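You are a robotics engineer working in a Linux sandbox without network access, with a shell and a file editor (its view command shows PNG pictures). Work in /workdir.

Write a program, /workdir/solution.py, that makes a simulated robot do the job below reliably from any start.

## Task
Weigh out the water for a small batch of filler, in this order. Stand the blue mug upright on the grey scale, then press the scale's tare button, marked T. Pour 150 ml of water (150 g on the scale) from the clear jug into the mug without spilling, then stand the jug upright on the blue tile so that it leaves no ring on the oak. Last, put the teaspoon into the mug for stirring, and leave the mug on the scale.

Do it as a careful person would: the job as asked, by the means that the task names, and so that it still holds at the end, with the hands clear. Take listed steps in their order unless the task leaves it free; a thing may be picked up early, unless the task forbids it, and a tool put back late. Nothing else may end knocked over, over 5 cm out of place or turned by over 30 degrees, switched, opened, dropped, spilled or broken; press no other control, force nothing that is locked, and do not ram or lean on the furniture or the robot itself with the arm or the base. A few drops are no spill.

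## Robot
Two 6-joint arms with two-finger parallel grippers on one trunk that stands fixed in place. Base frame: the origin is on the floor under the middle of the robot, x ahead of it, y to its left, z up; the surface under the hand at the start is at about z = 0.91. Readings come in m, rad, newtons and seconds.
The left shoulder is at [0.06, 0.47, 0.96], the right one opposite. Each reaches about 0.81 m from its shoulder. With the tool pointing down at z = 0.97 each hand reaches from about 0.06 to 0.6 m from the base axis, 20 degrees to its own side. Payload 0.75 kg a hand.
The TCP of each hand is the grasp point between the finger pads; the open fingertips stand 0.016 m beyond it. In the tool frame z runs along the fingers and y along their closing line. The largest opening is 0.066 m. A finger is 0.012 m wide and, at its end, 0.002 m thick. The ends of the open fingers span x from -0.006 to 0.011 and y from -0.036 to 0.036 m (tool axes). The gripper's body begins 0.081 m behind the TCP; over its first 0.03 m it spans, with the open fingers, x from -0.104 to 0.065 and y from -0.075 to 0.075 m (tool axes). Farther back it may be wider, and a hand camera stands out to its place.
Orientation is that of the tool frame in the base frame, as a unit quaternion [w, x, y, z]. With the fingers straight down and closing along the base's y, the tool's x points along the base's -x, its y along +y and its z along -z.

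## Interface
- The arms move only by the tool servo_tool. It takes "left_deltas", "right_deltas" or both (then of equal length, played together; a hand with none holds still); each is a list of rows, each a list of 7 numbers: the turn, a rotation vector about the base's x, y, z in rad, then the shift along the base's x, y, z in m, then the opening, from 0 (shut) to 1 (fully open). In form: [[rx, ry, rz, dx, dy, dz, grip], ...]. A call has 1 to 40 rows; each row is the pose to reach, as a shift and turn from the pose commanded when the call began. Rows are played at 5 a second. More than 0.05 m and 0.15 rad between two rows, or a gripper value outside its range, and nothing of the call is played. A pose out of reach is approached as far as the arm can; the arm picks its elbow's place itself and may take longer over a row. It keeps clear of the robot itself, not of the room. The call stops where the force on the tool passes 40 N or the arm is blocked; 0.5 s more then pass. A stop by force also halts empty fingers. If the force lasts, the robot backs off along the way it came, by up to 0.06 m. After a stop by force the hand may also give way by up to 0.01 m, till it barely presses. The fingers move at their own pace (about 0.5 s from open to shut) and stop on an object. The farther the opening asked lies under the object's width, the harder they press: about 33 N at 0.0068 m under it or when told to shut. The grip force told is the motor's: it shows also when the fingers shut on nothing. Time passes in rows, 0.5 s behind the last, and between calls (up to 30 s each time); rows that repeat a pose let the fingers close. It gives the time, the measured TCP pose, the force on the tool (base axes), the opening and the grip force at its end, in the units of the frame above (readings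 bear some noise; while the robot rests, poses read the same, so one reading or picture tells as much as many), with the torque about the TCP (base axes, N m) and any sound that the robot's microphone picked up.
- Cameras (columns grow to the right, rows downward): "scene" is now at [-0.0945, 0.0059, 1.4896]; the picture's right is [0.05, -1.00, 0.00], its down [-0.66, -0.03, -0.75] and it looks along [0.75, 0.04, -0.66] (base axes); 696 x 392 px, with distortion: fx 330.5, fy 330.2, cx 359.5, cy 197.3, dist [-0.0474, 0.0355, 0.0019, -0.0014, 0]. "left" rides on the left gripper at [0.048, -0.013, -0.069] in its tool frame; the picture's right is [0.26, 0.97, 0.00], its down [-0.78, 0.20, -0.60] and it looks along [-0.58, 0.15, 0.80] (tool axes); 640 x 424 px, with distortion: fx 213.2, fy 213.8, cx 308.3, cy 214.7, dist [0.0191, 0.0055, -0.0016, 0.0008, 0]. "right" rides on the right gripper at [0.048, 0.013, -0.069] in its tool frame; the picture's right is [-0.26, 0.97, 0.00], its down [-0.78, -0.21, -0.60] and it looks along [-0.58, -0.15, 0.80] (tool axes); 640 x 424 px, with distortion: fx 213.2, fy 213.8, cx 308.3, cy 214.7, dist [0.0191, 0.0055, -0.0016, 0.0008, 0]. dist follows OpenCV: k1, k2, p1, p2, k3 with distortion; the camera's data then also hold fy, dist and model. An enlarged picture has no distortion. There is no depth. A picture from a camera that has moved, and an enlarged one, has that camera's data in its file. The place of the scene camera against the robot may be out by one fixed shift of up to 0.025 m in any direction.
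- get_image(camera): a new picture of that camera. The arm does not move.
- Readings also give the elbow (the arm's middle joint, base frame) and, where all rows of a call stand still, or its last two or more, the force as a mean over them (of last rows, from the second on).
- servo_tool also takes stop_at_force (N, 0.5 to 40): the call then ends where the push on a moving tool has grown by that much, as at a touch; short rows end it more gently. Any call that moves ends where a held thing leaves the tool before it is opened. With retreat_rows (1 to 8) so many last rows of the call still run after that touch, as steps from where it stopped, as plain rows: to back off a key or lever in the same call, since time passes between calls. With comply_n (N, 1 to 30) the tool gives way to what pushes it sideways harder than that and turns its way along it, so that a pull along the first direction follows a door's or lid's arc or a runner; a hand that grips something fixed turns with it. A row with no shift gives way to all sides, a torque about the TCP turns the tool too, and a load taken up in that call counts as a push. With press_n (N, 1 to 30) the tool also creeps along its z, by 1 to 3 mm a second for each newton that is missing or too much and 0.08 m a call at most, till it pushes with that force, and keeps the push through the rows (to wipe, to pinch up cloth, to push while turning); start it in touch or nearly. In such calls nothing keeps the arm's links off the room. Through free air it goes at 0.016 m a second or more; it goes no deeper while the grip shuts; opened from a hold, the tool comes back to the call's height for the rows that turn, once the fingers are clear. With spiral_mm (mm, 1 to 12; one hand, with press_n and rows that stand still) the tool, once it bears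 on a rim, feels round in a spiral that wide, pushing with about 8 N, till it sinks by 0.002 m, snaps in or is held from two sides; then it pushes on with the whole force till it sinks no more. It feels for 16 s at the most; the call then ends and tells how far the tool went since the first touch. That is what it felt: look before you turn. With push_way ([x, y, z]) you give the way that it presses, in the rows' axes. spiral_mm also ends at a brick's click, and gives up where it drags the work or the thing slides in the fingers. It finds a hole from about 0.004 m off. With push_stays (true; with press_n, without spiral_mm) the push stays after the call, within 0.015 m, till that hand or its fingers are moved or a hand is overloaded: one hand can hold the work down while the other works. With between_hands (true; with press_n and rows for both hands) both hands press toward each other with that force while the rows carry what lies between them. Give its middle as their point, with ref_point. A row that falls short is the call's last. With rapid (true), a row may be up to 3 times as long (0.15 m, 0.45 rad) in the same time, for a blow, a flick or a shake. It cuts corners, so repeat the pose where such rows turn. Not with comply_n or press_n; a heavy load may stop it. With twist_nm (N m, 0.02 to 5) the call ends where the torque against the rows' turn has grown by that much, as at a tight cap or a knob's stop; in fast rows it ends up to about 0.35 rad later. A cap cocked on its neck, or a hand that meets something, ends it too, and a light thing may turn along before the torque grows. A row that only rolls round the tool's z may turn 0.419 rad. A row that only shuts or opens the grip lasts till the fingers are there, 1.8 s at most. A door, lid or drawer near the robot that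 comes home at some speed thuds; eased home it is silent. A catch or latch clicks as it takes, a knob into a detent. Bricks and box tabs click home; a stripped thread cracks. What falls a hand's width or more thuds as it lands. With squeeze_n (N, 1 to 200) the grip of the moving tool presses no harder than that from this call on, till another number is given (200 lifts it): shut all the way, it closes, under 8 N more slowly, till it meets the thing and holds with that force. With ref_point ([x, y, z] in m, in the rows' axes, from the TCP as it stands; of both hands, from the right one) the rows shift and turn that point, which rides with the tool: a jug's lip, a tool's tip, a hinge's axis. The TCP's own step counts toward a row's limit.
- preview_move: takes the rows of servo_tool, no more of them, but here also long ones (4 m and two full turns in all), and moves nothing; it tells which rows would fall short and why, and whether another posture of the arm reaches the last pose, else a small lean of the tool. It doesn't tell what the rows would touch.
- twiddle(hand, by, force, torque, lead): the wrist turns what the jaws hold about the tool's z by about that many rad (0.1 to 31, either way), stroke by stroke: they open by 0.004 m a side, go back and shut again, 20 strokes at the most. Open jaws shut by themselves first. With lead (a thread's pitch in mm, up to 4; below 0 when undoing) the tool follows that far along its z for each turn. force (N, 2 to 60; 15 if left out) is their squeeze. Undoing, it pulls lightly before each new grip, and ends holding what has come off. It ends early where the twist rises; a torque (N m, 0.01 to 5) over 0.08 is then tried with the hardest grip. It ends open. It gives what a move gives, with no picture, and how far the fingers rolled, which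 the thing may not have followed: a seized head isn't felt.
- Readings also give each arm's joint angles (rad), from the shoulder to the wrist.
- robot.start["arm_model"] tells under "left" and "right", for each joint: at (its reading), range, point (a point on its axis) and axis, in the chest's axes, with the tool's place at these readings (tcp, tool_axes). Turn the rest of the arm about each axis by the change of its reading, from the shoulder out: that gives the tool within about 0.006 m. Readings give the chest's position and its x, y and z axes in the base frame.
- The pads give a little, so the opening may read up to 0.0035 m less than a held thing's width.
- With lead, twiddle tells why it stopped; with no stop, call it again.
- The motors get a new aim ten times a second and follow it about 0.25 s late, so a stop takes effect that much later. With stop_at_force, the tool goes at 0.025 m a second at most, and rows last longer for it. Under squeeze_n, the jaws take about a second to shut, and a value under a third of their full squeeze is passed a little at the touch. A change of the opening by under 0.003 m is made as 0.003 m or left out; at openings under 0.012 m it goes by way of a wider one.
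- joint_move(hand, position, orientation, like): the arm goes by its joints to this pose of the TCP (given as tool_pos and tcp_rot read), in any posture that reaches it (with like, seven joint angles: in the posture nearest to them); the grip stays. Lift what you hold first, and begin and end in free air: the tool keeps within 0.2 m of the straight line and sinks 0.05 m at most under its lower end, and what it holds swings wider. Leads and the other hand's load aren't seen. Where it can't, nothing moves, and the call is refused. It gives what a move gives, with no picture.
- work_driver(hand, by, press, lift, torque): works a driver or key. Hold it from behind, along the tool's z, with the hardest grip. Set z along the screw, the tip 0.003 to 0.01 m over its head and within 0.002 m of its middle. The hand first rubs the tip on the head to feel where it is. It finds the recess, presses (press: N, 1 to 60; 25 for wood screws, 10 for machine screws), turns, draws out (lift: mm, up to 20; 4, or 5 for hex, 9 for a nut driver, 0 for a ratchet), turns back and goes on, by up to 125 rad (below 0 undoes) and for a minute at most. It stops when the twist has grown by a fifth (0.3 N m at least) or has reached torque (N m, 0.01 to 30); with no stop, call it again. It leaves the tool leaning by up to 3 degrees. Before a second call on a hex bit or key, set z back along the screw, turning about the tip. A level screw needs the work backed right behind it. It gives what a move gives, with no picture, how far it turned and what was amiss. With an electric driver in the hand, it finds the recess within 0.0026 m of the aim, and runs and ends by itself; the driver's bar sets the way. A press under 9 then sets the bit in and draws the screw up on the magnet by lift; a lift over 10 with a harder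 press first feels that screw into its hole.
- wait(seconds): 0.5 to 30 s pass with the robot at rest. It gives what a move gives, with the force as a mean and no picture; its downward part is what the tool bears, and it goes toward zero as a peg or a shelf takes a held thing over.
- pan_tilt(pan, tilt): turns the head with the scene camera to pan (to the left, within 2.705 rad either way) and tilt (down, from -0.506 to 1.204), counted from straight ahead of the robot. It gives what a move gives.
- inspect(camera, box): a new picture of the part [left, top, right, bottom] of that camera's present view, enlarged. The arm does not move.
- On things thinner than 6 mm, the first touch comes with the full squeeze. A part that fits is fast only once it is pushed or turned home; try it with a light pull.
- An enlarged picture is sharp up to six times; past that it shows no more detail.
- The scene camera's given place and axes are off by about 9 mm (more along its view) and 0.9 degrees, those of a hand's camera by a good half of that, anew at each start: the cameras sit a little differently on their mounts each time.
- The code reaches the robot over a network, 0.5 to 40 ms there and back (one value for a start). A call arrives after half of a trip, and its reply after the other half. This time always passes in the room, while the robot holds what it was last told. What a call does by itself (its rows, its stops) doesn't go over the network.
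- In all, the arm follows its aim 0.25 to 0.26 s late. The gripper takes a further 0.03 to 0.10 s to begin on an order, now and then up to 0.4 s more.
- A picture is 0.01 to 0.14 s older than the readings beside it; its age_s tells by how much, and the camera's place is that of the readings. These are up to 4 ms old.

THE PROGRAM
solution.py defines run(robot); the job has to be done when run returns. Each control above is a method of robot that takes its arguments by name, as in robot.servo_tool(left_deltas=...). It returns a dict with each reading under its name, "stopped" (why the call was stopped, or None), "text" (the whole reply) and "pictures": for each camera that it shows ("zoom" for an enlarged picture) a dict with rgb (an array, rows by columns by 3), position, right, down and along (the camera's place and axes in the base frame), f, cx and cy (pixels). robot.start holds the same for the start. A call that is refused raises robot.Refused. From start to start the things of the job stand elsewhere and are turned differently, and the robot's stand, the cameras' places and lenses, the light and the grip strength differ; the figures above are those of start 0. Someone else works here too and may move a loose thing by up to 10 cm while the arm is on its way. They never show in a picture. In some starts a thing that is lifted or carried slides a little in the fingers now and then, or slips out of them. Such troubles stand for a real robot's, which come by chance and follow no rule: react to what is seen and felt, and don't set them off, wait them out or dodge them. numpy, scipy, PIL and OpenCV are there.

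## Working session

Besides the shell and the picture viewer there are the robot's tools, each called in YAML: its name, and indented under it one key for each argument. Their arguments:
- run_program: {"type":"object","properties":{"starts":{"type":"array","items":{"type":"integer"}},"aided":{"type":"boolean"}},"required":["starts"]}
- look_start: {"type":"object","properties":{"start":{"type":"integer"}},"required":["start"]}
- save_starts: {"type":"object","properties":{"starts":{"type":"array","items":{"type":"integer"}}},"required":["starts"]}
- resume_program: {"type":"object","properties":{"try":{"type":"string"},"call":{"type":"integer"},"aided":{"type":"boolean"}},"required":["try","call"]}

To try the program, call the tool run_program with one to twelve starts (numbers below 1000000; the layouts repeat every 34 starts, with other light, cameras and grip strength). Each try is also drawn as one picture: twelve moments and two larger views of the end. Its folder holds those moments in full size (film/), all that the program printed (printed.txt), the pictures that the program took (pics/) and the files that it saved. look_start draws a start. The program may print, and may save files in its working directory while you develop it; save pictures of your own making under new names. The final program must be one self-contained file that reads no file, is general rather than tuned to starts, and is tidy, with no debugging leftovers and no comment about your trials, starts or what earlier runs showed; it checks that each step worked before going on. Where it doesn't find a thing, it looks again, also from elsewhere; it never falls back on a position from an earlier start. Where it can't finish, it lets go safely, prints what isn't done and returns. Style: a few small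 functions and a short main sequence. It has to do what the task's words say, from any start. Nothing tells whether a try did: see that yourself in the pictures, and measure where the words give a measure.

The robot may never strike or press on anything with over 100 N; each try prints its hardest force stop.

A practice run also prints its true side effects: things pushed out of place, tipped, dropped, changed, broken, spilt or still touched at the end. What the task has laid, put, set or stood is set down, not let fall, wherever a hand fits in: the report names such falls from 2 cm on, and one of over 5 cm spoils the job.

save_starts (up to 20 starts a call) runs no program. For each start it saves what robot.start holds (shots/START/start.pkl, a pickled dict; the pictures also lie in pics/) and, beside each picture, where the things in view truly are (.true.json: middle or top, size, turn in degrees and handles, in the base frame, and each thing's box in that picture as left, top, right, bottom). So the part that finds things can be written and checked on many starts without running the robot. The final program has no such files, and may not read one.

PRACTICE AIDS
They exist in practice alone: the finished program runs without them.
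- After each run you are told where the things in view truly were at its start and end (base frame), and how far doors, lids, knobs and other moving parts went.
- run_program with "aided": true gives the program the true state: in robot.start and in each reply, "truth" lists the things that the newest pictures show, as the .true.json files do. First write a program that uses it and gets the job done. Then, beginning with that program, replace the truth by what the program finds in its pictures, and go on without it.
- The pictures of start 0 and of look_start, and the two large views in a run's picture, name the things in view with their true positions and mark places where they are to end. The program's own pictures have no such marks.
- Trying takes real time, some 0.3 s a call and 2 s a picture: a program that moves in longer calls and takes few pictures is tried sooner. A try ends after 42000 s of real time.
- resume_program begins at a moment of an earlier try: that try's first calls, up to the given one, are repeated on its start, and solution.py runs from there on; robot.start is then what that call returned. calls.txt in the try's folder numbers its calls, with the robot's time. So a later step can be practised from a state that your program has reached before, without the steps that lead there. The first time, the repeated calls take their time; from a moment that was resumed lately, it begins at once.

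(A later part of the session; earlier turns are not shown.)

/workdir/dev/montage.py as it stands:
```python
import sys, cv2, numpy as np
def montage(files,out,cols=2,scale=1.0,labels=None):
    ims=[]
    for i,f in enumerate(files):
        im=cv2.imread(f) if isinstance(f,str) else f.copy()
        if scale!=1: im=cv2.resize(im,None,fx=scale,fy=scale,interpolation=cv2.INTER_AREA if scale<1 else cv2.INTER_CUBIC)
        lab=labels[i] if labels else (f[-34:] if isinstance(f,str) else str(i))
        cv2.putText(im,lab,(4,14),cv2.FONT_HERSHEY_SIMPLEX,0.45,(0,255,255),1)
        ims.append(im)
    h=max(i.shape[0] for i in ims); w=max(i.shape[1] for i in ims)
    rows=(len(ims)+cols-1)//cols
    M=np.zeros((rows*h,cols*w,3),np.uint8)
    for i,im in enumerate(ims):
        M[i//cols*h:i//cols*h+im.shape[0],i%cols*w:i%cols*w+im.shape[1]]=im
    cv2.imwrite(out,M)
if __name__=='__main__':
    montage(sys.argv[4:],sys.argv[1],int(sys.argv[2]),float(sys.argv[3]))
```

```bash
cd /workdir && ls runs/054_start110 runs/054_start110/pics | head -30; cat dev/test_full.py; sed -n '/^ *29[0-9] /,/^ *350 /p' runs/054_start110/log.txt | cut -c1-220 | head -120
```

```text
runs/054_start110:
calls.txt
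ck_add_spoon.pkl
ck_pour.pkl
ck_stand_jug.pkl
ck_stand_mug.pkl
ck_survey.pkl
ck_tare.pkl
film
film.png
joints.pkl
log.txt
pics
printed.txt
solution.py
spin_129.pkl
spin_176.pkl
spin_228.pkl
spin_38.pkl
spin_59.pkl

runs/054_start110/pics:
000_left.json
000_left.png
000_right.json
000_right.png
000_scene.json
000_scene.png
005_scene.json
005_scene.png
import sys; sys.path.insert(0,'/workdir/dev')
import dbg, sol
def run(robot): sol.run(dbg.instrument(robot,'truth' in robot.start))
290 inspect scene
   -- read_display 0.95 0
291 servo_tool t320.3 l n1 p[ 649.   117.5 1132.3] F[-15.   15.5  -2.5] w8.7 H[ 14 -57   8] t52 f988
292 inspect scene
   -- read_display 0.95 0
293 servo_tool t321.2 l n1 p[ 647.1  116.  1133.5] F[-12.9  13.1  -2.4] w8.7 H[ 14 -57   9] t53 f989
294 inspect scene
   -- read_display 0.95 0
295 servo_tool t322.0 l n1 p[ 646.9  114.6 1134.7] F[-11.9  11.3  -1.7] w8.7 H[ 13 -56   9] t55 f990
296 inspect scene
   -- read_display 0.95 0
297 servo_tool t322.8 l n1 p[ 646.6  113.1 1136.1] F[-10.7  11.2  -1.5] w8.7 H[ 13 -56   8] t56 f991
298 inspect scene
   -- read_display 0.95 0
299 servo_tool t323.6 l n1 p[ 646.4  111.6 1135.6] F[-13.3  13.5  -1.6] w8.7 H[ 13 -56   8] t57 f990
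300 inspect scene
   -- read_display 0.95 0
301 servo_tool t324.6 l n1 p[ 645.5  109.8 1136.9] F[-14.6  14.3  -4.1] w8.1 H[ 14 -56   3] t58 f992
302 inspect scene
   -- read_display 0.94 3
303 servo_tool t325.4 l n1 p[ 645.1  108.1 1135.7] F[-15.   15.3  -3.5] w8.1 H[ 14 -56   3] t59 f991
304 inspect scene
   -- read_display 0.95 10
305 servo_tool t326.2 l n1 p[ 643.7  105.7 1136.9] F[-15.8  15.5  -3.1] w8.1 H[ 14 -55   3] t61 f992
306 inspect scene
   -- read_display 0.95 19
307 servo_tool t327.0 l n1 p[ 643.7  104.  1139.6] F[-15.2  14.6  -2.9] w8.1 H[ 14 -55   3] t62 f995
308 inspect scene
   -- read_display 0.95 29
309 servo_tool t327.8 l n1 p[ 642.6  102.  1140.6] F[-11.4  11.6  -2.1] w8.1 H[ 14 -55   4] t64 f997
310 inspect scene
   -- read_display 0.95 42
311 servo_tool t328.6 l n1 p[ 642.1  100.7 1142.2] F[-10.7  12.2  -1.1] w8.1 H[ 13 -55   3] t65 f999
312 inspect scene
   -- read_display 0.96 55
313 servo_tool t329.4 l n1 p[ 640.9   98.6 1143.6] F[-7.1  6.1  0.1] w8.1 H[ 13 -55   4] t67 f1000
314 inspect scene
   -- read_display 0.95 68
315 servo_tool t330.2 l n1 p[ 640.4   96.5 1143.5] F[-10.3  10.1  -2.5] w8.1 H[ 13 -54   4] t68 f1000
316 inspect scene
   -- read_display 0.94 83
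317 servo_tool t331.0 l n1 p[ 640.2   95.5 1144.9] F[-16.1  15.   -2.3] w8.1 H[ 13 -54   4] t70 f1002
318 inspect scene
   -- read_display 0.94 96
319 servo_tool t331.8 l n1 p[ 638.8   93.1 1146.3] F[-8.2  8.8 -1.1] w8.1 H[ 13 -54   4] t71 f1006
320 inspect scene
   -- read_display 0.94 109
321 servo_tool t332.6 l n1 p[ 637.4   90.6 1147.8] F[-10.4  11.3  -0.9] w8.1 H[ 13 -54   3] t73 f1008
322 inspect scene
   -- read_display 0.95 124
323 servo_tool t333.4 l n1 p[ 637.4   88.2 1147.2] F[-12.3  13.2  -1.6] w8.1 H[ 12 -53   3] t74 f1008
324 inspect scene
   -- read_display 0.94 134
325 servo_tool t335.3 l n2 p[ 642.   102.6 1136.6] F[ 18.2 -18.5  -2.5] w8.1 H[ 14 -55   3] t63 f992
326 wait t337.3
327 inspect scene
   -- read_display 0.94 151
328 servo_tool t338.5 l n3 p[ 646.2  112.5 1130.8] F[ 19.  -19.1  -3. ] w8.1 H[ 14 -57   3] t53 f986
329 servo_tool t339.7 l n3 p[ 652.   125.8 1122.1] F[ 19.3 -18.3  -3. ] w8.1 H[ 16 -58   2] t44 f981
330 servo_tool t340.8 l n3 p[ 657.3  141.3 1108.7] F[ 19.4 -17.1  -3.5] w8.1 H[ 17 -60   3] t34 f975
331 servo_tool t342.0 l n3 p[ 663.4  155.6 1093.2] F[ 18.7 -16.3  -4.5] w8.1 H[ 18 -61   3] t26 f970
332 servo_tool t343.1 l n3 p[ 668.7  165.9 1075.5] F[ 18.4 -13.8  -4.4] w8.1 H[ 21 -61   3] t16 f966
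333 servo_tool t344.3 l n3 p[ 670.5  174.3 1057.9] F[ 17.5 -13.3  -5.2] w8.1 H[ 22 -62   3] t8 f963
334 servo_tool t345.2 l n2 p[ 672.4  178.4 1047. ] F[13.7 -9.6 -3.8] w8.1 H[ 24 -62   3] t3 f962
   == STEP stand the jug on the tile wall 3485 cpu 62
   CHECKPOINT stand_jug 334
335 inspect scene
   -- match tile None
   -- update tile True (670 285 910 y163 t0)
   >> set_down tile
336 servo_tool t346.7 l n3 p[ 662.   220.9 1030.8] F[ 18.7 -10.9  -7.4] w8.1 H[ 23 -62   2] t4 f947
337 servo_tool t347.9 l n3 p[ 648.3  264.9 1018.1] F[16.5 -9.7 -6.7] w8.1 H[ 23 -61   1] t4 f934
338 servo_tool t349.1 l n3 p[ 637.6  306.5 1015.6] F[ 16.7 -10.1  -5.7] w8.1 H[ 22 -62   1] t4 f931
339 servo_tool t350.2 l n3 p[ 626.1  347.2 1013. ] F[16.9 -8.9 -7.5] w8.1 H[ 22 -61   0] t4 f928
340 servo_tool t351.0 l n1 p[ 629.6  349.1 1017.8] F[  1.8  -1.9 -10.8] w8.1 H[ 22 -61   0] t4 f934
341 inspect scene
342 get_image left
   -- register  n0 [0. 0. 0. 0. 0. 0.]
   -- match tile None
   -- match tile None
343 get_image left
   -- register  n0 [0. 0. 0. 0. 0. 0.]
344 inspect scene
   -- register ['jug'] n60 [ -4.   -2.8   1.7 -28.6  77.1   0.4]
   -- register ['jug'] n61 [  -4.3   -3.1    1.8   87.  -144.9   13.5]
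   -- register ['jug'] n60 [  -4.1   -2.9    1.7  199.  -367.1   19.6]
   -- register ['jug'] n46 [  2.4  -0.9   0.3 173.1 -47.4   8.5]
345 get_image scene
   -- track 12 (661 281 940 y130 t4) ERR [-0.7  1.8  0.4] yaw 124 tilt 4
346 servo_tool t354.1 l n3 p[ 632.5  352.1 1013.2] F[ 0.9 -0.9  4.9] w8.1 H[ 23 -61   0] t1 f933
347 servo_tool t355.1 l n1 p[ 633.6  353.1 1010.9] F[-0.2 -0.3  3.3] w8.1 H[ 22 -62   0] t1 f931
348 servo_tool t355.8 l n1 p[ 633.9  353.6 1010.7] F[-0.7 -0.3  4.3] w8.1 H[ 22 -61   0] t1 f931
349 servo_tool t356.6 l n1 p[ 633.8  353.6 1008.9] F[ 1.5 -1.   3.9] w8.1 H[ 22 -61   0] t1 f928
350 servo_tool t357.3 l n1 p[ 633.   353.6 1001.2] F[ 2.1 -1.3  4.4] w8.1 H[ 22 -62   0] t1 f921
```

```bash
cd /workdir && grep -n -E "STEP|Trying|>>|track|TRUE|mug" runs/054_start110/log.txt | sed -n 1,90p | cut -c1-200; cat runs/054_start110/printed.txt | tail; ls runs/054_start110/pics | sed -n '/^3[0-4]/p' | grep png | tr '\n' ' '
```

```text
1:   == STEP find the things wall 1 cpu 1
13:   -- locate mug (498 -184 910 y87 t0) 0.68
14:   -- search mug (498 -184 910 y87 t0)
55:   == STEP stand the mug on the scale wall 83 cpu 7
57:   CHECKPOINT stand_mug 32
63:   -- match mug 0.64
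64:   -- locate mug (496 -184 910 y87 t0) 0.66
65:   -- update mug True (496 -184 910 y87 t0)
67:   -- match mug 0.66
68:   -- locate mug (496 -184 910 y87 t0) 0.66
69:   -- update mug True (496 -184 910 y87 t0)
70:   >> bring_round mug
71:   >> take mug
76:   -- match mug 0.61
77:   -- match mug 0.67
78:   -- spin mug (496 -184 910 y87 t0) (496 -184 910 y87 t0)
83:   -- match mug 0.17
84:   -- match mug 0.09
85:   >> recover
87:   >> release
96:   -- match mug 0.13
97:   -- locate mug (516 -151 910 y-15 t0) 0.20
98:   -- update mug False (496 -184 910 y87 t0)
101:   -- locate mug (423 -128 910 y101 t0) 0.74
102:   -- search mug (423 -128 910 y101 t0)
124:   -- match mug 0.71
125:   -- locate mug (423 -128 910 y101 t0) 0.70
126:   -- update mug True (423 -128 910 y101 t0)
128:   -- match mug 0.71
129:   -- locate mug (423 -128 910 y101 t0) 0.71
130:   -- update mug True (423 -128 910 y101 t0)
131:   >> take mug
136:   -- match mug 0.69
137:   -- match mug 0.63
138:   -- spin mug (423 -128 910 y101 t0) (423 -128 910 y101 t0)
144:   -- match mug 0.69
145:   -- match mug 0.65
152:   -- match mug 0.71
153:   -- match mug 0.65
159:   -- register ['mug'] n102 [ -1.3  -0.3   0.2   0.1 -18.5   2.9]
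160:   -- register ['mug'] n99 [  -1.    -0.2   -0.1 -252.6  -54.6    2.2]
161:   -- register ['mug'] n103 [  -4.    -1.1    1.2 -474.1 -126.6   45.2]
162:   -- register ['mug'] n52 [   1.7    3.6    3.7 -556.9 -132.9  -68.5]
164:   -- track 2 (425 -129 931 y101 t1) ERR [-1.  -0.5 -1.1] yaw 100 tilt 0
165:   >> set_down scale
181:   -- register ['mug'] n104 [-0.6 -0.  -0.8 -3.2 -7.5  2.8]
182:   -- register ['mug'] n103 [  -0.6   -0.    -0.7 -217.7 -135.     8.8]
183:   -- register ['mug'] n91 [   2.2    1.4   -0.6 -437.  -250.1  -45.8]
184:   -- register ['mug'] n47 [   4.3   -7.     3.3 -325.3 -174.6   12.2]
186:   -- track 1 (629 12 947 y121 t1) ERR [-1.3 -0.2  2.5] yaw 120 tilt 2
198:   >> release
203:   -- match mug 0.63
204:   -- locate mug (628 9 928 y120 t0) 0.60
205:   -- update mug True (628 9 928 y120 t0)
206:   == STEP tare the scale wall 252 cpu 24
213:   -- match mug 0.63
214:   -- locate mug (628 9 928 y120 t0) 0.62
215:   -- update mug True (628 9 928 y120 t0)
217:   -- match mug 0.62
218:   -- locate mug (628 9 928 y120 t0) 0.63
219:   -- update mug True (628 9 928 y120 t0)
246:   >> weigh
249:   == STEP pour the water wall 296 cpu 27
252:   -- match mug 0.62
253:   -- locate mug (628 9 928 y120 t0) 0.62
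254:   -- update mug True (628 9 928 y120 t0)
259:   >> bring_round jug
260:   >> take jug
304:   -- track 10 (442 168 924 y50 t3) ERR [-0.8  6.3 -1.3] yaw 40 tilt 2
305:   >> set_down
322:   -- track 13 (445 175 930 y106 t2) ERR [-3.5 -0.4  4.9] yaw 103 tilt 1
330:   >> release
338:   >> take jug
376:   -- track 7 (452 177 930 y111 t2) ERR [ 1.4 -0.7 -1.7] yaw 111 tilt 1
378:   -- match mug 0.63
379:   -- locate mug (628 9 928 y120 t0) 0.63
380:   -- update mug True (628 9 928 y120 t0)
382:   >> recover
383:   >> put_back
392:   -- track 27 (472 179 937 y101 t12) ERR [-1.5  0.3  3.5] yaw 104 tilt 14
393:   >> set_down
395:   >> recover
396:   >> put_back
405:   -- track 6 (464 182 937 y108 t7) ERR [1.2 0.  0.8] yaw 109 tilt 7
406:   >> set_down
417:   -- track 2 (451 174 932 y109 t1) ERR [0.3 0.3 0.4] yaw 110 tilt 0
423:   >> release
446:   -- match mug 0.62
447:   -- locate mug (628 9 928 y120 t0) 0.62
448:   -- update mug True (628 9 928 y120 t0)
Trying to stand the mug on the scale: the mug is no longer where it was.
Trying to pour the water: the jug has slid in the left hand.
Trying to pour the water: the jug has slid in the left hand.
Done, with 151 g of water in the mug.
300_zoom.png 302_zoom.png 304_zoom.png 306_zoom.png 308_zoom.png 310_zoom.png 312_zoom.png 314_zoom.png 316_zoom.png 318_zoom.png 320_zoom.png 322_zoom.png 324_zoom.png 326_zoom.png 328_zoom.png 331_zoom.png 333_zoom.png 335_zoom.png 337_zoom.png 339_zoom.png 341_zoom.png 343_zoom.png 345_zoom.png 347_zoom.png 349_zoom.png 
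```

```bash
cd /workdir && sed -n '/^26[0-9] /,/^291 /p' runs/054_start110/log.txt | cut -c1-200 | head -70; cat dev/dbg.py
```

```text
260 servo_tool t303.1 l n3 p[ 671.2  178.2 1052.1] F[  4.9  -0.3 -12.3] w8.7 H[ 21 -62   9] t6 f961
261 servo_tool t304.2 l n3 p[ 666.6  170.4 1068.1] F[ 0.7  0.4 -8.2] w8.7 H[ 19 -62   9] t12 f964
262 servo_tool t305.4 l n3 p[ 663.7  163.9 1083.2] F[-13.9  11.8  -4.2] w8.7 H[ 18 -61   9] t19 f968
263 servo_tool t306.5 l n3 p[ 660.4  156.4 1098.8] F[-15.7  14.3  -4.1] w8.7 H[ 17 -61   9] t26 f974
264 servo_tool t307.5 l n2 p[ 657.5  148.9 1105.5] F[-15.8  13.9  -5.7] w8.7 H[ 17 -59   9] t29 f977
265 inspect scene
   -- read_display 0.95 0
266 get_image left
   -- register  n0 [0. 0. 0. 0. 0. 0.]
267 inspect scene
   -- register ['jug'] n63 [ -2.7   2.   -0.9 -41.6  41.7  23.5]
   -- register ['jug'] n65 [  -2.9    2.    -0.8  -66.2 -186.5  -76.5]
   -- register ['jug'] n67 [  -2.     1.9   -0.7  -92.  -400.  -188.9]
   -- register ['jug'] n42 [   4.2   -3.7    6.1  -41.6 -419.5 -196.1]
268 get_image scene
   -- track 7 (666 115 1002 y98 t28) ERR [-1.7  0.4  1.3] yaw 93 tilt 29
269 servo_tool t310.4 l n3 p[ 658.5  143.8 1114.6] F[-9.8  7.1 -0.8] w8.7 H[ 17 -59   8] t35 f980
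270 servo_tool t311.2 l n1 p[ 657.9  141.6 1110.2] F[2.3 1.  2.1] w8.7 H[ 16 -59   8] t36 f975
   >> stream
271 servo_tool t312.1 l n1 p[ 657.5  139.4 1116.1] F[-9.5  8.7 -1.1] w8.7 H[ 16 -59   8] t37 f979
272 inspect scene
   -- read_display 0.95 0
273 servo_tool t312.9 l n1 p[ 656.2  137.3 1117.8] F[-15.5  15.1  -3.7] w8.7 H[ 16 -59   8] t38 f980
274 inspect scene
   -- read_display 0.95 0
275 servo_tool t313.8 l n1 p[ 655.8  134.6 1120.4] F[-15.7  14.8  -5.3] w8.7 H[ 15 -59   8] t40 f981
276 inspect scene
   -- read_display 0.95 0
277 servo_tool t314.6 l n1 p[ 654.8  133.3 1120.7] F[-14.   13.9  -3.7] w8.7 H[ 15 -58   8] t41 f981
278 inspect scene
   -- read_display 0.95 0
279 servo_tool t315.5 l n1 p[ 654.1  130.9 1123.7] F[-15.6  14.6  -3.5] w8.7 H[ 15 -58   8] t43 f982
280 inspect scene
   -- read_display 0.95 0
281 servo_tool t316.3 l n1 p[ 653.4  129.1 1125.5] F[-12.7  14.1  -2.9] w8.7 H[ 15 -58   8] t44 f984
282 inspect scene
   -- read_display 0.95 0
283 servo_tool t317.1 l n1 p[ 652.7  126.5 1127.5] F[-16.4  16.   -4.6] w8.7 H[ 14 -58   8] t46 f985
284 inspect scene
   -- read_display 0.95 0
285 servo_tool t317.9 l n1 p[ 651.1  123.9 1129.7] F[-13.9  12.4  -2.5] w8.7 H[ 14 -57   8] t47 f987
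286 inspect scene
   -- read_display 0.95 0
287 servo_tool t318.7 l n1 p[ 650.   121.8 1131.1] F[-14.2  13.5  -3.1] w8.7 H[ 15 -57   8] t49 f987
288 inspect scene
   -- read_display 0.95 0
289 servo_tool t319.5 l n1 p[ 648.5  119.1 1132. ] F[-16.8  15.3  -4. ] w8.7 H[ 15 -57   8] t50 f988
290 inspect scene
   -- read_display 0.95 0
291 servo_tool t320.3 l n1 p[ 649.   117.5 1132.3] F[-15.   15.5  -2.5] w8.7 H[ 14 -57   8] t52 f988
import sys; sys.path.insert(0,'/workdir/dev')
import sol, numpy as np, cv2, pickle, time
T0=time.time()
from sol import *
np.set_printoptions(precision=1,suppress=True,linewidth=200)
N={'mug':'mug','scale':'batch scale','jug':'gauging jug','tile':'navy wall tile','spoon':'teaspoon'}
def tpose(t):
    c=np.array(t['centre']); yaw=np.radians(t['yaw']); off={'mug':0.019,'gauging jug':0.023}.get(t['name'],0)
    return flat(c[0]-off*np.cos(yaw),c[1]-off*np.sin(yaw),yaw,t['foot_top_z'][0])
def truths(robot): return {t['name']:t for t in robot.get_image(camera='scene').get('truth',[])}
def align(things,tr):
    ns=[n for n in('mug','scale','jug','tile') if N[n] in tr]
    A=np.array([things[n][:2,3] for n in ns]); B=np.array([tpose(tr[N[n]])[:2,3] for n in ns])
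    a,b=A-A.mean(0),B-B.mean(0); th=np.arctan2((a[:,0]*b[:,1]-a[:,1]*b[:,0]).sum(),(a*b).sum())
    return shift(*B.mean(0))@rot('z',th)@shift(*-A.mean(0))
MID=dict(mug=[.019,0,.0475],jug=[.023,0,.06],spoon=[0,0,.007],scale=[0,0,.009],tile=[0,0,.004])
def compare(robot,A,name,P,tag=''):
    t=truths(robot).get(N[name])
    if t: P=A@P; print('   #',tag,name,'belief-truth',1000*(put(P,MID[name])-t['centre']),'yaw %.0f/%.0f tilt %.1f/%.0f'%(np.degrees(heading(P[:,0])),t['yaw'],np.degrees(np.arccos(min(1,P[2,2]))),t['tilt']))

class Spy:
    """logs all calls into log.txt"""
    def __init__(s,robot,n=0):
        s.r,s.start,s.Refused,s.n,s.f=robot,robot.start,robot.Refused,n,open('log.txt','w',buffering=1)
    def note(s,*a): print('  ',*a,file=s.f)
    table=None
    def __getattr__(s,m):
        def call(**k):
            r=getattr(s.r,m)(**k); s.n+=1; line='%d %s'%(s.n,m)
            if 'time' in r: s.t=r['time']; line+=' t%.1f'%r['time']
            if 'camera' in k: line+=' '+k['camera']
            for side in('left','right'):
                if side+'_deltas' in k:
                    line+=' %s n%d p%s F%s w%.1f'%(side[0],len(k[side+'_deltas']),1000*np.array(r[side+'_tool_pos']),np.array(r[side+'_force']),1000*r[side+'_grip_width'])
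            if m=='servo_tool' and 'truth' in r and getattr(s,'table',None):
                for a in s.table.arms:
                    t={t['name']:t for t in r['truth']}.get(N.get(a.load))
                    if t and a.side+'_deltas' in k:
                        P=shift(*r[a.side+'_tool_pos']); P[:3,:3]=Rotation.from_quat(np.roll(r[a.side+'_tcp_rot'],-1)).as_matrix()
                        line+=' H%s t%d f%d'%(np.round(1000*put(inv(P),t['centre'])).astype(int),t['tilt'],1000*t['foot_top_z'][0])
            if m=='servo_tool' and getattr(s,'table',None):
                for a in s.table.arms:
                    if a.side+'_deltas' in k:
                        P=shift(*r[a.side+'_tool_pos']); P[:3,:3]=Rotation.from_quat(np.roll(r[a.side+'_tcp_rot'],-1)).as_matrix()
                        cmd=[solve(a.side,nudge(a.sent,np.roll(np.array(row[:6]),3))) for row in k[a.side+'_deltas']]
                        with open('joints.pkl','ab') as f: pickle.dump(dict(n=s.n,side=a.side,cmd=np.array(cmd),q=solve(a.side,P),raw=r.get(a.side+'_joint angles'),F=r[a.side+'_force'],M=r[a.side+'_moment'],load=a.load,stop=r.get('stopped'),goal=a.goal,sag=a.sag.copy(),slack=a.slack.copy()),f)
            if r.get('stopped'): line+=' STOP '+str(r['stopped'])+' '+str([(k,v) for k,v in r.items() if 'sound' in k or 'grip_force' in k])
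            for l in r.get('text','').split('\n'):
                if 'sound' in l or 'heard' in l: line+=' | '+l
            print(line,file=s.f); return r
        return call
def checkpoint(tag,table,extra=None):
    r=table.robot; objs=[table]+table.arms
    for o in objs: o.robot=None
    views,table.views=table.views,{k:None for k in table.views}; table.tried=None
    pickle.dump((table,extra,r.n),open('ck_%s.pkl'%tag,'wb')); table.views=views
    for o in objs: o.robot=r
    r.note('CHECKPOINT',tag,r.n)
def restore(path,robot):
    table,extra,n=pickle.load(open(path,'rb')); robot=Spy(robot,n)
    for o in [table]+table.arms: o.robot=robot
    return robot,table,extra
def overlay(view,items,fn,scale=1):
    im=cv2.resize(view.rgb,None,fx=scale,fy=scale)[...,::-1].copy()
    for (name,pose),c in zip(items,[(0,255,0),(0,0,255),(255,0,255),(0,255,255)]*3):
        e=edges_of(name,pose,view.camera); e=e[e[:,2]<5]
        for p in view.project(e[:,:3]): cv2.circle(im,(int((p[0]+.5)*scale),int((p[1]+.5)*scale)),1,c,-1)
    m=cv2.resize(view.mask,im.shape[1::-1],interpolation=0)>0; im[m]=im[m]*0.6+np.array([0,40,0])
    cv2.imwrite(fn,im)

def instrument(robot,aided=False):
    """wrap sol's functions with notes; returns the Spy"""
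    spy=robot if isinstance(robot,Spy) else Spy(robot); S={}
    def wrap(obj,name,show=None,before=False):
        f=getattr(obj,name)
        def g(*a,**k):
            if before: spy.note('>>',name,*[x for x in a if isinstance(x,str)])
            r=f(*a,**k)
            if show: spy.note('--',name,show(r,*a))
            return r
        g.__doc__=f.__doc__; setattr(obj,name,g)
    def xy(P): return '(%.0f %.0f %.0f y%.0f t%.0f)'%(*(1000*P[:3,3]),np.degrees(heading(P[:,0])),np.degrees(np.arccos(min(1,P[2,2]))))
    wrap(sol,'match',lambda r,v,n,p:'%s %s'%(n,r and round(r,2)))
    wrap(sol,'read_display',lambda r,*a:'%.2f %d'%r)
    wrap(sol,'register',lambda r,v,t,p,c:'%s n%d %s'%(list(t) if len(t)==1 else '',r[2],1000*gap(shift(*p),r[0]@shift(*p))))
    wrap(sol,'locate',lambda r,v,n,*a:'%s %s %.2f'%(n,xy(r[0]),r[1]))
    wrap(Table,'search',lambda r,t,n,e:'%s %s'%(n,r and xy(t.things[n])))
    wrap(Table,'update',lambda r,t,n:'%s %s %s'%(n,r,xy(t.things[n])))
    def tr(r,a):
        P=a.pose()@a.hold; o='%.0f '%(1000*r)+xy(P)
        if aided and 'A' in S:
            t=truths(spy).get(N[a.load]); P=S['A']@P
            if t: o+=' ERR %s yaw %.0f tilt %.0f'%(1000*(put(P,MID[a.load])-t['centre']),t['yaw'],t['tilt'])
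        return o
    wrap(Arm,'track',tr); wrap(Arm,'descend',lambda r,a,p,*_:1000*gap(p,a.pose()))
    for n in('take','set_down','release','put_back','recover','bring_round','stream','weigh','watch'): wrap(sol,n,None,True)
    sp=sol.spin
    def spin(views,name,pose,*a):
        r=sp(views,name,pose,*a)
        if len(views)>1: pickle.dump((views,name,pose),open('spin_%d.pkl'%spy.n,'wb')); spy.note('-- spin',name,xy(pose),xy(r))
        return r
    sol.spin=spin
    at=sol.attempt
    def attempt(step,table):
        spy.note('== STEP',step.__doc__,'wall %.0f cpu %.0f'%(time.time()-T0,time.process_time()))
        if aided and 'A' not in S and len(table.things)>3: S['A']=align(table.things,truths(spy))
        spy.table=table; checkpoint(step.__name__,table); return at(step,table)
    sol.attempt=attempt
    return spy
def resume(robot,run,tag,aided=False):
    spy,table,_=restore('/workdir/runs/%s/ck_%s.pkl'%(run,tag),robot); instrument(spy,aided)
    steps=[survey,stand_mug,tare,pour,stand_jug,add_spoon]; steps=steps[[s.__name__ for s in steps].index(tag):]
    return table,steps
def picture(path):
    import json
    d=json.load(open(path.replace('.png','.json'))); d=d.get('camera',d) if isinstance(d.get('camera'),dict) else d
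    d['rgb']=cv2.imread(path)[...,::-1].copy()
    for k in('position','right','down','along','dist'):
        if k in d: d[k]=np.array(d[k])
    return d

def adopt(table,robot):
    for a in table.arms:
        table.reply=robot.start; a.sent=a.reading(); a.relax(); a.opening=a.width(); a.load=None
```

```bash
cd /workdir && ls runs/054_start110/pics | grep png | awk -F_ '$1>=180' | tr '\n' ' '; echo; sed -n '380,470p' runs/054_start110/log.txt | grep -v -E "register|match|locate" | cut -c1-160; sed -n '295,335p' runs/054_start110/calls.txt | cut -c1-100
```

```text
180_left.png 181_zoom.png 182_scene.png 193_zoom.png 196_zoom.png 197_left.png 202_zoom.png 203_left.png 210_zoom.png 211_left.png 214_left.png 215_zoom.png 216_scene.png 217_zoom.png 219_left.png 220_zoom.png 221_scene.png 223_left.png 224_zoom.png 225_scene.png 228_left.png 229_zoom.png 230_scene.png 241_zoom.png 242_zoom.png 243_zoom.png 244_zoom.png 245_zoom.png 246_zoom.png 247_zoom.png 248_zoom.png 250_zoom.png 251_left.png 255_zoom.png 256_left.png 262_zoom.png 263_left.png 266_left.png 267_zoom.png 268_scene.png 269_zoom.png 279_zoom.png 280_left.png 281_left.png 282_zoom.png 283_scene.png 289_zoom.png 290_left.png 291_zoom.png 292_scene.png 296_zoom.png 298_zoom.png 300_zoom.png 302_zoom.png 304_zoom.png 306_zoom.png 308_zoom.png 310_zoom.png 312_zoom.png 314_zoom.png 316_zoom.png 318_zoom.png 320_zoom.png 322_zoom.png 324_zoom.png 326_zoom.png 328_zoom.png 331_zoom.png 333_zoom.png 335_zoom.png 337_zoom.png 339_zoom.png 341_zoom.png 343_zoom.png 345_zoom.png 347_zoom.png 349_zoom.png 352_zoom.png 361_zoom.png 367_zoom.png 368_left.png 369_left.png 370_zoom.png 371_scene.png 380_zoom.png 391_zoom.png 396_zoom.png 397_zoom.png 398_zoom.png 399_zoom.png 402_zoom.png 403_right.png 407_zoom.png 408_right.png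 416_zoom.png 417_right.png 421_scene.png 424_zoom.png 425_right.png 437_zoom.png 438_zoom.png 439_zoom.png 440_zoom.png 441_zoom.png 442_zoom.png 
   -- update mug True (628 9 928 y120 t0)
196 servo_tool t238.4 l n3 p[ 477.1  255.2 1020.1] F[-9.8  8.1  0.1] w15.9 H[ 34 -52  10] t19 f906
   >> recover
   >> put_back
197 get_image left
198 inspect scene
199 get_image scene
   -- track 27 (472 179 937 y101 t12) ERR [-1.5  0.3  3.5] yaw 104 tilt 14
   >> set_down
200 servo_tool t241.7 l n3 p[ 452.8  257.6 1019.3] F[1.2 0.  3.6] w8.7 H[ 23 -62   4] t7 f930
   >> recover
   >> put_back
201 get_image left
202 inspect scene
203 get_image scene
   -- track 6 (464 182 937 y108 t7) ERR [1.2 0.  0.8] yaw 109 tilt 7
   >> set_down
204 servo_tool t244.8 l n3 p[ 429.6  257.3 1011. ] F[1.4 0.1 3.4] w8.7 H[ 23 -62   4] t1 f930
205 servo_tool t245.5 l n1 p[ 428.9  253.9 1009.4] F[-6.2 10.8  1.1] w8.7 H[ 23 -62   4] t0 f930
206 get_image left
207 inspect scene
208 get_image scene
   -- track 2 (451 174 932 y109 t1) ERR [0.3 0.3 0.4] yaw 110 tilt 0
209 servo_tool t248.3 l n2 p[ 427.7  254.2 1002.9] F[2.  0.5 3.2] w8.7 H[ 23 -62   4] t1 f922
210 servo_tool t249.0 l n1 p[426.9 254.1 993.9] F[ 0.5 -0.5  3.9] w8.7 H[ 23 -62   4] t1 f913
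211 servo_tool t249.8 l n1 p[426.7 254.4 990.8] F[ 1.3 -0.9  3.9] w8.7 H[ 23 -62   3] t1 f910
212 servo_tool t250.5 l n1 p[426.5 254.5 989.6] F[-0.6  0.   5.6] w8.7 H[ 23 -62   3] t0 f910
   -- descend [ -0.5  -0.2   0.4 -11.   -9.3  -2.8]
   >> release
213 servo_tool t251.8 l n1 p[426.5 254.  989.8] F[-1.8  0.9 -0.8] w33.6
214 servo_tool t253.9 l n8 p[353.5 239.2 992.9] F[  7.3 -10.3  -9.1] w33.6
215 servo_tool t262.5 l n40 p[ 311.5  511.8 1183.8] F[ 2.5 -1.5 -7.4] w33.6
216 servo_tool t263.4 l n2 p[ 307.8  511.8 1192.5] F[ 4.2 -1.2 -6.4] w33.6
217 servo_tool t264.6 r n3 p[ 294.3 -514.  1196.3] F[ -3.9   2.6 -11.8] w0.0
218 inspect scene
   -- update scale True (628 12 910 y-89 t0)
219 inspect scene
   -- update tile True (670 285 910 y163 t0)
220 inspect scene
   -- update cup True (826 -86 910 y175 t0)
221 inspect scene
   -- update spoon True (388 -28 910 y79 t0)
222 inspect scene
   -- update mug True (628 9 928 y120 t0)
223 inspect scene
   -- update jug True (450 177 910 y111 t0)
224 inspect scene
   -- update mug True (628 9 928 y120 t0)
225 inspect scene
   -- update jug True (450 177 910 y111 t0)
   >> take jug
226 servo_tool t275.3 l n37 p[ 341.4  237.1 1030.9] F[ 2.  -0.5  5.5] w33.6
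227 inspect scene
228 get_image left
   -- spin jug (450 177 910 y111 t0) (450 177 910 y111 t0)
229 servo_tool t278.3 l n7 p[ 395.7  245.6 1001.2] F[-7.5  8.5  1.6] w33.6
230 servo_tool t279.1 l n1 p[397.  248.1 998.8] F[-1.2 -2.4  4.6] w33.6
295 322.0 s servo_tool
296 322.0 s inspect
297 322.8 s servo_tool
298 322.8 s inspect
299 323.6 s servo_tool
300 323.6 s inspect
301 324.6 s servo_tool
302 324.6 s inspect
303 325.4 s servo_tool
304 325.4 s inspect
305 326.2 s servo_tool
306 326.2 s inspect
307 327.0 s servo_tool
308 327.0 s inspect
309 327.8 s servo_tool
310 327.8 s inspect
311 328.6 s servo_tool
312 328.6 s inspect
313 329.4 s servo_tool
314 329.4 s inspect
315 330.2 s servo_tool
316 330.2 s inspect
317 331.0 s servo_tool
318 331.1 s inspect
319 331.8 s servo_tool
320 331.9 s inspect
321 332.6 s servo_tool
322 332.6 s inspect
323 333.4 s servo_tool
324 333.4 s inspect
325 335.3 s servo_tool
326 337.3 s wait
327 337.4 s inspect
328 338.5 s servo_tool
329 339.7 s servo_tool
330 340.8 s servo_tool
331 342.0 s servo_tool
332 343.1 s servo_tool
333 344.3 s servo_tool
334 345.2 s servo_tool
335 345.3 s inspect
```

```bash
cd /workdir/runs/054_start110/pics && python /workdir/dev/montage.py /tmp/m.png 3 0.9 215_zoom.png 220_zoom.png 242_zoom.png 291_zoom.png 361_zoom.png 370_zoom.png 397_zoom.png 438_zoom.png 441_zoom.png && python -c "
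import cv2; print(cv2.imread('/tmp/m.png').shape)"
```

```text
(1053, 1878, 3)
```

View /tmp/m.png

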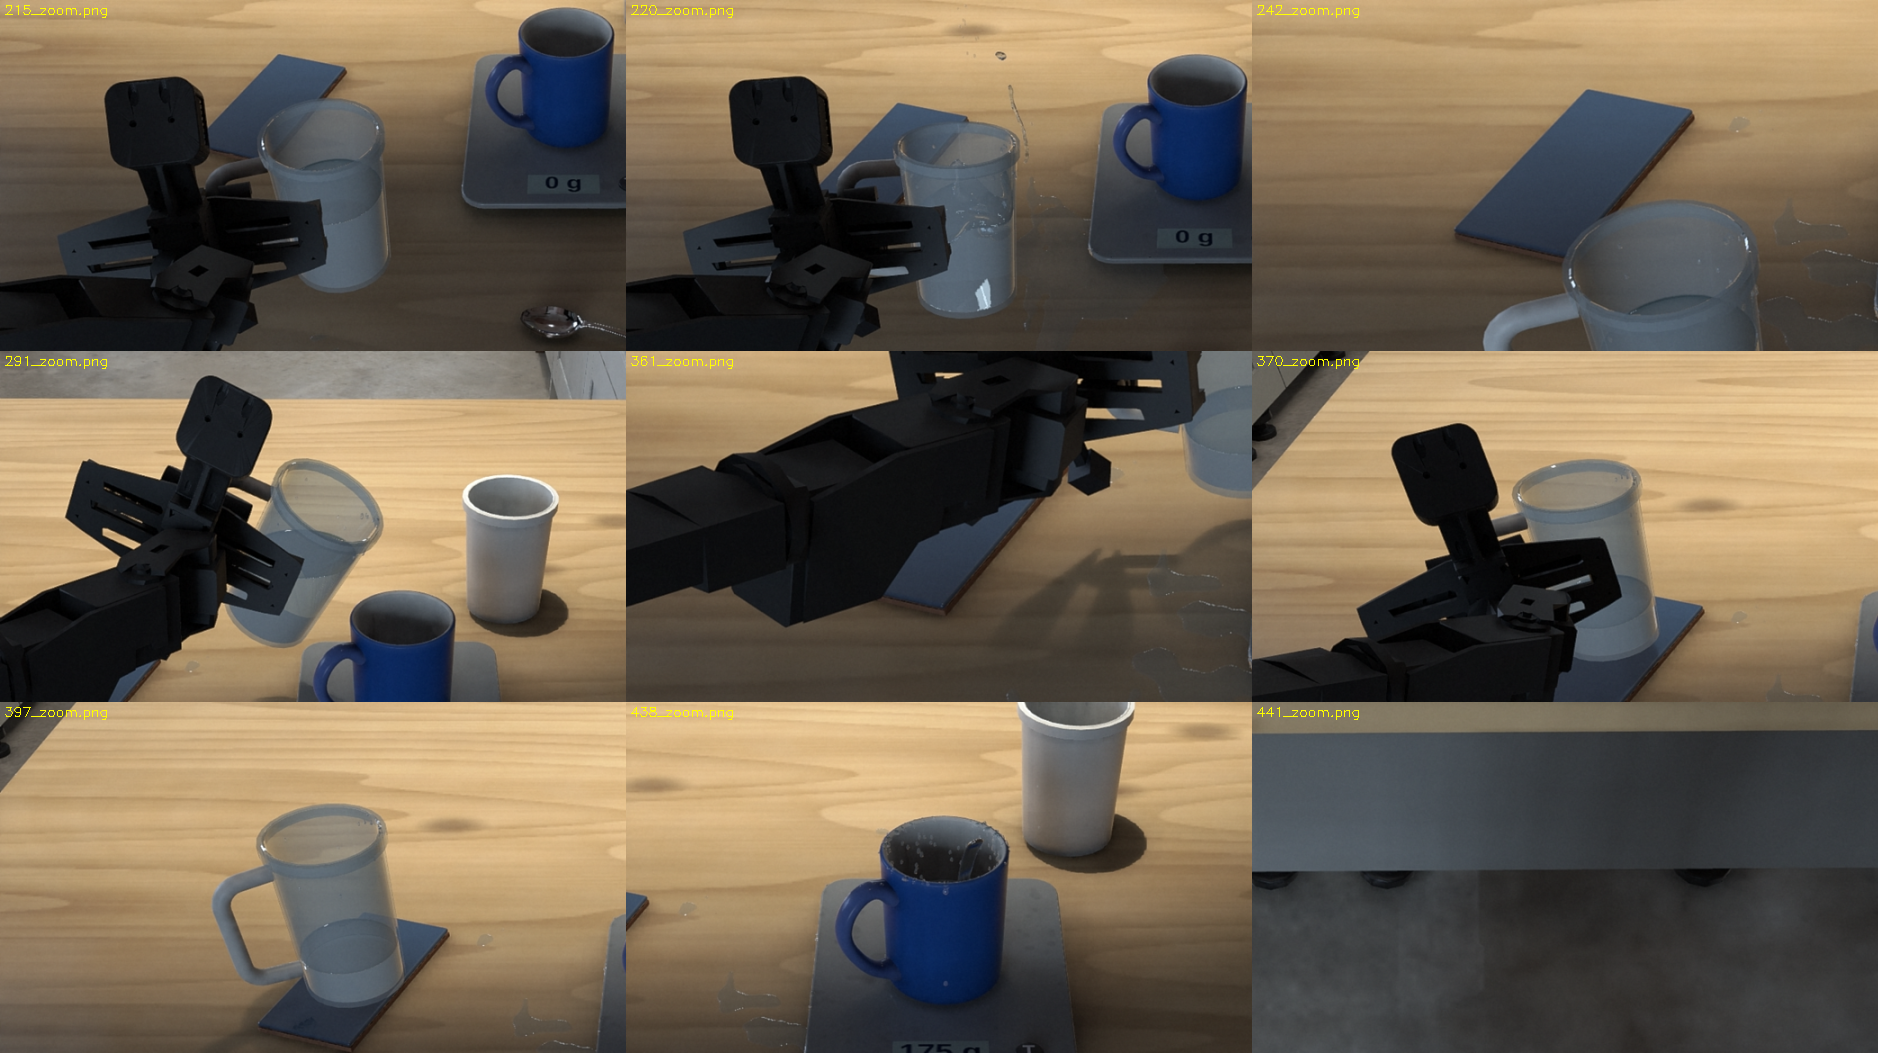

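```bash
cd /workdir && sed -n '338,383p' runs/054_start110/log.txt | grep -v -E "register|match|locate" | cut -c1-160; echo ------; grep -h -B3 -A1 ">> recover" runs/05[34]_start{10,34,37,43,52,69,71,103,106,114}/log.txt 2>/dev/null | grep -E "servo_tool|recover" | cut -c1-170
```

```text
   >> take jug
173 servo_tool t221.1 l n37 p[ 342.5  240.9 1032.8] F[ 0.3 -1.4  5.5] w33.9
174 servo_tool t221.9 l n1 p[ 342.3  238.7 1029.6] F[-2.7  0.8  3.4] w33.9
175 inspect scene
176 get_image left
   -- spin jug (450 175 910 y109 t0) (450 175 910 y109 t0)
177 servo_tool t224.7 l n7 p[ 401.   248.7 1002. ] F[-8.5  7.9  0.9] w33.9
178 servo_tool t225.5 l n1 p[ 399.8  249.4 1001.6] F[2.3 0.2 5.7] w33.9
179 servo_tool t226.3 l n1 p[398.  250.4 998.6] F[2.5 1.2 5. ] w33.9
180 inspect scene
181 get_image left
182 servo_tool t228.3 l n4 p[429.8 252.5 987.7] F[-8.7  7.9  2.2] w33.9
183 servo_tool t229.0 l n1 p[431.6 252.9 987.1] F[-5.1  8.8  2. ] w33.9
184 servo_tool t229.8 l n1 p[430.7 253.9 985.7] F[ 7.7 -9.1 -3.8] w33.9
185 servo_tool t230.5 l n1 p[431.  255.4 985. ] F[  6.6 -11.7  -4.9] w33.9
186 servo_tool t231.3 l n1 p[431.6 256.3 987.8] F[-1.1 -2.1 -8.9] w33.9
187 servo_tool t232.0 l n1 p[431.2 254.  989. ] F[-4.6 10.5  0.6] w33.9
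188 inspect scene
189 get_image left
190 servo_tool t233.5 l n1 p[431.3 253.6 989.2] F[-7.2 10.3  1. ] w9.0
191 servo_tool t234.7 l n3 p[ 432.7  252.9 1010.3] F[  1.2  -2.4 -14. ] w9.0 H[ 17 -61   9] t2 f928
192 get_image left
193 inspect scene
194 get_image scene
   -- track 7 (452 177 930 y111 t2) ERR [ 1.4 -0.7 -1.7] yaw 111 tilt 1
195 inspect scene
   -- update mug True (628 9 928 y120 t0)
196 servo_tool t238.4 l n3 p[ 477.1  255.2 1020.1] F[-9.8  8.1  0.1] w15.9 H[ 34 -52  10] t19 f906
   >> recover
   >> put_back
------
   >> recover
340 servo_tool t339.1 l n3 p[ 269.4  513.1 1180.2] F[9.  1.8 8.2] w24.1
360 servo_tool t356.0 l n28 p[ 269.9  512.  1181.8] F[10.1  0.6 12. ] w65.5
   >> recover
361 servo_tool t357.3 l n3 p[ 269.6  511.8 1181.4] F[ 9.2  0.  11.6] w65.5
   >> recover
375 servo_tool t361.8 l n3 p[ 269.   512.4 1180.7] F[6.8 3.2 7.6] w65.5
395 servo_tool t378.9 l n28 p[ 269.4  511.6 1181.4] F[10.4  0.  11.2] w65.5
   >> recover
396 servo_tool t380.4 l n3 p[ 269.1  512.5 1181.4] F[ 6.1 -1.4  4.5] w65.5
   >> recover
410 servo_tool t384.9 l n3 p[ 268.5  512.5 1181.2] F[4.2 3.9 5.4] w65.5
   >> recover
424 servo_tool t389.5 l n3 p[ 268.7  511.7 1180.9] F[ 5.1 -0.6  2.3] w65.5
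   >> recover
438 servo_tool t394.2 l n3 p[ 268.3  511.2 1180.9] F[ 3.6 -0.7  2.4] w65.5
   >> recover
303 servo_tool t342.1 l n3 p[ 281.5  498.1 1191.3] F[ 8.4 -0.8 11.6] w65.8
   >> recover
313 servo_tool t345.7 l n3 p[ 281.1  499.2 1191. ] F[4.1 2.6 4.8] w65.8
   >> recover
323 servo_tool t349.3 l n3 p[ 280.9  499.  1190.8] F[4.3 2.4 4.1] w65.8
   >> recover
333 servo_tool t352.9 l n3 p[ 280.8  499.  1190.7] F[ 6.5  1.1 10.1] w65.8
   >> recover
343 servo_tool t356.4 l n3 p[ 280.7  498.6 1190.1] F[ 4.6 -0.7  3. ] w65.8
   >> recover
353 servo_tool t360.1 l n3 p[ 280.5  498.8 1190. ] F[ 4.5 -1.2  4.3] w65.8
   >> recover
363 servo_tool t363.8 l n3 p[ 280.4  498.7 1190. ] F[4.3 1.7 3.6] w65.8
47 servo_tool t63.4 r n3 p[ 503.5 -217.2  990.2] F[-16.5  -5.4  -6.7] w7.7 H[-21   6  28] t0 f933
48 servo_tool t64.6 r n3 p[ 531.  -191.8  994.5] F[-16.7  -9.2  -6.4] w7.7 H[-21   6  28] t0 f937
49 servo_tool t65.7 r n3 p[ 539.  -147.4 1011.5] F[-14.9 -10.   -7. ] w9.2 H[-9  5 39] t14 f925
   >> recover
50 servo_tool t66.8 l n3 p[ 292.4  519.4 1189.7] F[-2.4  0.2 -9.8] w66.0
   >> recover
369 servo_tool t364.3 l n3 p[ 289.8  518.3 1193.6] F[-0.4 -1.7 -6.5] w33.8
   >> recover
427 servo_tool t435.1 l n3 p[ 289.8  517.5 1195.1] F[ 1.7 -1.4 -1.5] w33.8
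   >> recover
437 servo_tool t438.8 l n3 p[ 289.4  517.5 1195. ] F[-2.4 -1.9 -7.6] w33.8
   >> recover
447 servo_tool t442.5 l n3 p[ 289.5  517.8 1195.6] F[-0.5 -2.6 -3.5] w33.8
   >> recover
457 servo_tool t446.1 l n3 p[ 289.9  518.  1195.4] F[-1.7 -0.7 -5.5] w33.8
   >> recover
467 servo_tool t449.9 l n3 p[ 289.7  518.3 1195.4] F[-1.  -2.  -5.2] w33.8
   >> recover
477 servo_tool t453.6 l n3 p[ 290.   518.4 1194.9] F[-0.2  0.5 -1.9] w33.8
   >> recover
35 servo_tool t62.2 l n3 p[ 288.9  515.9 1189.5] F[-1.   2.2 -5.7] w65.9
268 servo_tool t278.1 l n3 p[ 618.3  171.3 1135.7] F[ 22.4 -16.3   5.8] w10.9 H[ 12 -49  24] t53 f997
269 servo_tool t279.2 l n3 p[ 625.6  183.6 1124.3] F[ 23.4 -14.1   6.6] w10.9 H[ 12 -49  23] t44 f989
270 servo_tool t280.3 l n3 p[ 632.1  198.4 1108.8] F[10.9 -6.1  5.1] w9.0 H[ 14 -48  23] t35 f980
   >> recover
   >> recover
448 servo_tool t446.4 l n3 p[ 284.9  504.5 1182.6] F[5.9 1.8 4.3] w23.9
   >> recover
459 servo_tool t450.3 l n3 p[ 284.9  505.  1182.9] F[ 5.2 -0.4  0.9] w23.9
   >> recover
469 servo_tool t454.1 l n3 p[ 284.7  505.7 1183. ] F[ 4.6 -1.1  0.1] w23.9
   >> recover
479 servo_tool t457.7 l n3 p[ 284.7  505.  1183.5] F[ 2.  -0.4 -2.4] w23.9
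   >> recover
489 servo_tool t461.4 l n3 p[ 284.4  505.4 1184. ] F[ 0.5  1.8 -4.3] w23.9
   >> recover
499 servo_tool t465.1 l n3 p[ 284.   505.4 1184.5] F[ 1.6  1.3 -1.8] w23.9
   >> recover
509 servo_tool t468.8 l n3 p[ 283.8  504.6 1184.6] F[3.8 2.2 0.9] w23.9
   >> recover
297 servo_tool t299.0 l n3 p[ 292.5  509.2 1185.8] F[ 2.4  2.2 -2.9] w23.8
   >> recover
307 servo_tool t302.6 l n3 p[ 292.6  509.1 1186.6] F[3.3 1.8 0.5] w23.8
   >> recover
317 servo_tool t306.3 l n3 p[ 291.7  508.2 1187.1] F[-0.4 -0.9 -7.2] w23.8
   >> recover
327 servo_tool t310.0 l n3 p[ 291.7  508.9 1187.4] F[-0.4  0.6 -5.3] w23.8
   >> recover
337 servo_tool t313.7 l n3 p[ 291.8  509.2 1187.6] F[ 1.9  2.5 -0.1] w23.8
   >> recover
347 servo_tool t317.4 l n3 p[ 291.8  508.1 1187.7] F[ 1.7  2.1 -0.3] w23.8
   >> recover
357 servo_tool t321.0 l n3 p[ 291.2  508.7 1188. ] F[ 1.2 -0.5 -0.8] w23.8
103 servo_tool t126.6 r n3 p[ 598.1 -394.8  994.9] F[21.8 -3.5 -2.8] w8.4 H[-14  -2  35] t1 f933
104 servo_tool t127.7 r n3 p[ 593.2 -354.9  997.5] F[19.8 -1.2 -3.7] w8.4 H[-10  -1  38] t4 f928
105 servo_tool t128.8 r n3 p[ 588.6 -313.6 1008.5] F[18.3  0.8 -1.9] w10.4 H[10 -1 45] t21 f905
   >> recover
106 servo_tool t129.9 l n3 p[ 300.6  519.5 1189.9] F[ 0.9 -2.7 -1.9] w66.0
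   >> recover
433 servo_tool t440.7 l n3 p[ 298.4  517.6 1188.5] F[1.8 0.3 0.9] w34.4
   >> recover
443 servo_tool t444.6 l n3 p[ 298.3  517.6 1188.6] F[ 2.2 -0.1  1. ] w34.4
   >> recover
453 servo_tool t448.5 l n3 p[ 298.3  517.5 1188.7] F[ 1.2 -0.3  1.4] w34.4
   >> recover
463 servo_tool t452.3 l n3 p[ 298.2  517.5 1188.7] F[ 1.  -0.3  0.8] w34.4
   >> recover
473 servo_tool t456.1 l n3 p[ 298.1  517.5 1188.8] F[1.7 0.8 0.7] w34.4
   >> recover
483 servo_tool t459.9 l n3 p[ 298.1  517.5 1188.8] F[1.7 0.7 0.5] w34.4
   >> recover
493 servo_tool t463.6 l n3 p[ 298.   517.5 1188.9] F[ 0.8 -0.5  1. ] w34.4
   >> recover
36 servo_tool t53.0 l n3 p[ 297.1  520.7 1190.6] F[-0.2  1.6 -5.7] w66.0
   >> recover
386 servo_tool t396.3 l n3 p[ 296.   513.1 1193.7] F[ 0.6  0.7 -2.2] w34.1
   >> recover
396 servo_tool t400.2 l n3 p[ 296.2  513.3 1193.9] F[ 1.3  2.2 -2.6] w34.1
   >> recover
406 servo_tool t404.0 l n3 p[ 295.7  512.8 1193.8] F[-2.4  0.1 -7.1] w34.1
   >> recover
416 servo_tool t407.8 l n3 p[ 295.9  513.4 1193.7] F[ 0.2  2.3 -3.5] w34.1
   >> recover
426 servo_tool t411.7 l n3 p[ 296.2  513.3 1193.9] F[ 0.2  1.7 -2.3] w34.1
   >> recover
436 servo_tool t415.6 l n3 p[ 295.6  512.9 1193.8] F[-1.7 -0.2 -7.1] w34.1
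   >> recover
446 servo_tool t419.5 l n3 p[ 295.8  513.5 1194. ] F[-0.3  2.8 -2. ] w34.1
   >> recover
339 servo_tool t336.3 l n3 p[ 311.2  521.5 1186. ] F[-0.3 -1.3 -3.4] w33.8
   >> recover
349 servo_tool t340.0 l n3 p[ 311.2  521.6 1186.4] F[ 1.1 -0.9 -1.5] w33.8
   >> recover
359 servo_tool t343.7 l n3 p[ 311.2  521.8 1186.7] F[-2.1 -1.2 -5.8] w33.8
   >> recover
369 servo_tool t347.2 l n3 p[ 310.9  521.7 1187.3] F[ 3.7 -1.6  1.6] w33.8
   >> recover
379 servo_tool t350.9 l n3 p[ 310.7  521.7 1187.2] F[ 0.9 -0.8 -0.1] w33.8
   >> recover
389 servo_tool t354.4 l n3 p[ 310.7  521.8 1187.3] F[-1.8 -2.1 -7. ] w33.8
   >> recover
399 servo_tool t358.0 l n3 p[ 310.6  521.6 1187.8] F[ 0.6  0.8 -1.5] w33.8
240 servo_tool t236.5 l n3 p[ 590.7   58.6 1129.1] F[ 15.9 -17.9  -2.7] w11.2 H[ 27 -47  26] t53 f983
241 servo_tool t237.7 l n3 p[ 596.8   69.8 1121.9] F[ 14.5 -16.7  -3.7] w11.2 H[ 26 -46  25] t43 f978
242 servo_tool t238.8 l n3 p[ 603.3   82.8 1110. ] F[ 16.4 -17.5  -3. ] w9.0 H[ 25 -46  21] t30 f976
   >> recover
   >> recover
402 servo_tool t397.6 l n3 p[ 309.1  517.7 1188.9] F[-1.1  2.1 -9.3] w34.3
   >> recover
456 servo_tool t465.2 l n3 p[ 308.   518.6 1189.8] F[-2.6  0.7 -8.1] w34.3
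   >> recover
466 servo_tool t469.2 l n3 p[ 307.5  518.7 1190.2] F[ -2.6   1.  -10.1] w34.3
502 servo_tool t506.9 r n26 p[ 307.2 -526.6 1184.2] F[10.8 -1.3  7.4] w66.0
   >> recover
503 servo_tool t508.4 l n3 p[ 307.4  518.1 1189.5] F[-2.4  0.2 -8.9] w66.0
   >> recover
544 servo_tool t555.4 l n3 p[ 307.7  517.2 1188.3] F[-1.6 -1.4 -8.5] w66.0
   >> recover
559 servo_tool t575.0 l n3 p[ 307.4  517.6 1188.8] F[-2.2  0.2 -9.4] w66.0
   >> recover
584 servo_tool t602.7 l n3 p[ 307.3  518.  1189.4] F[-2.   0.  -8.1] w66.0
```

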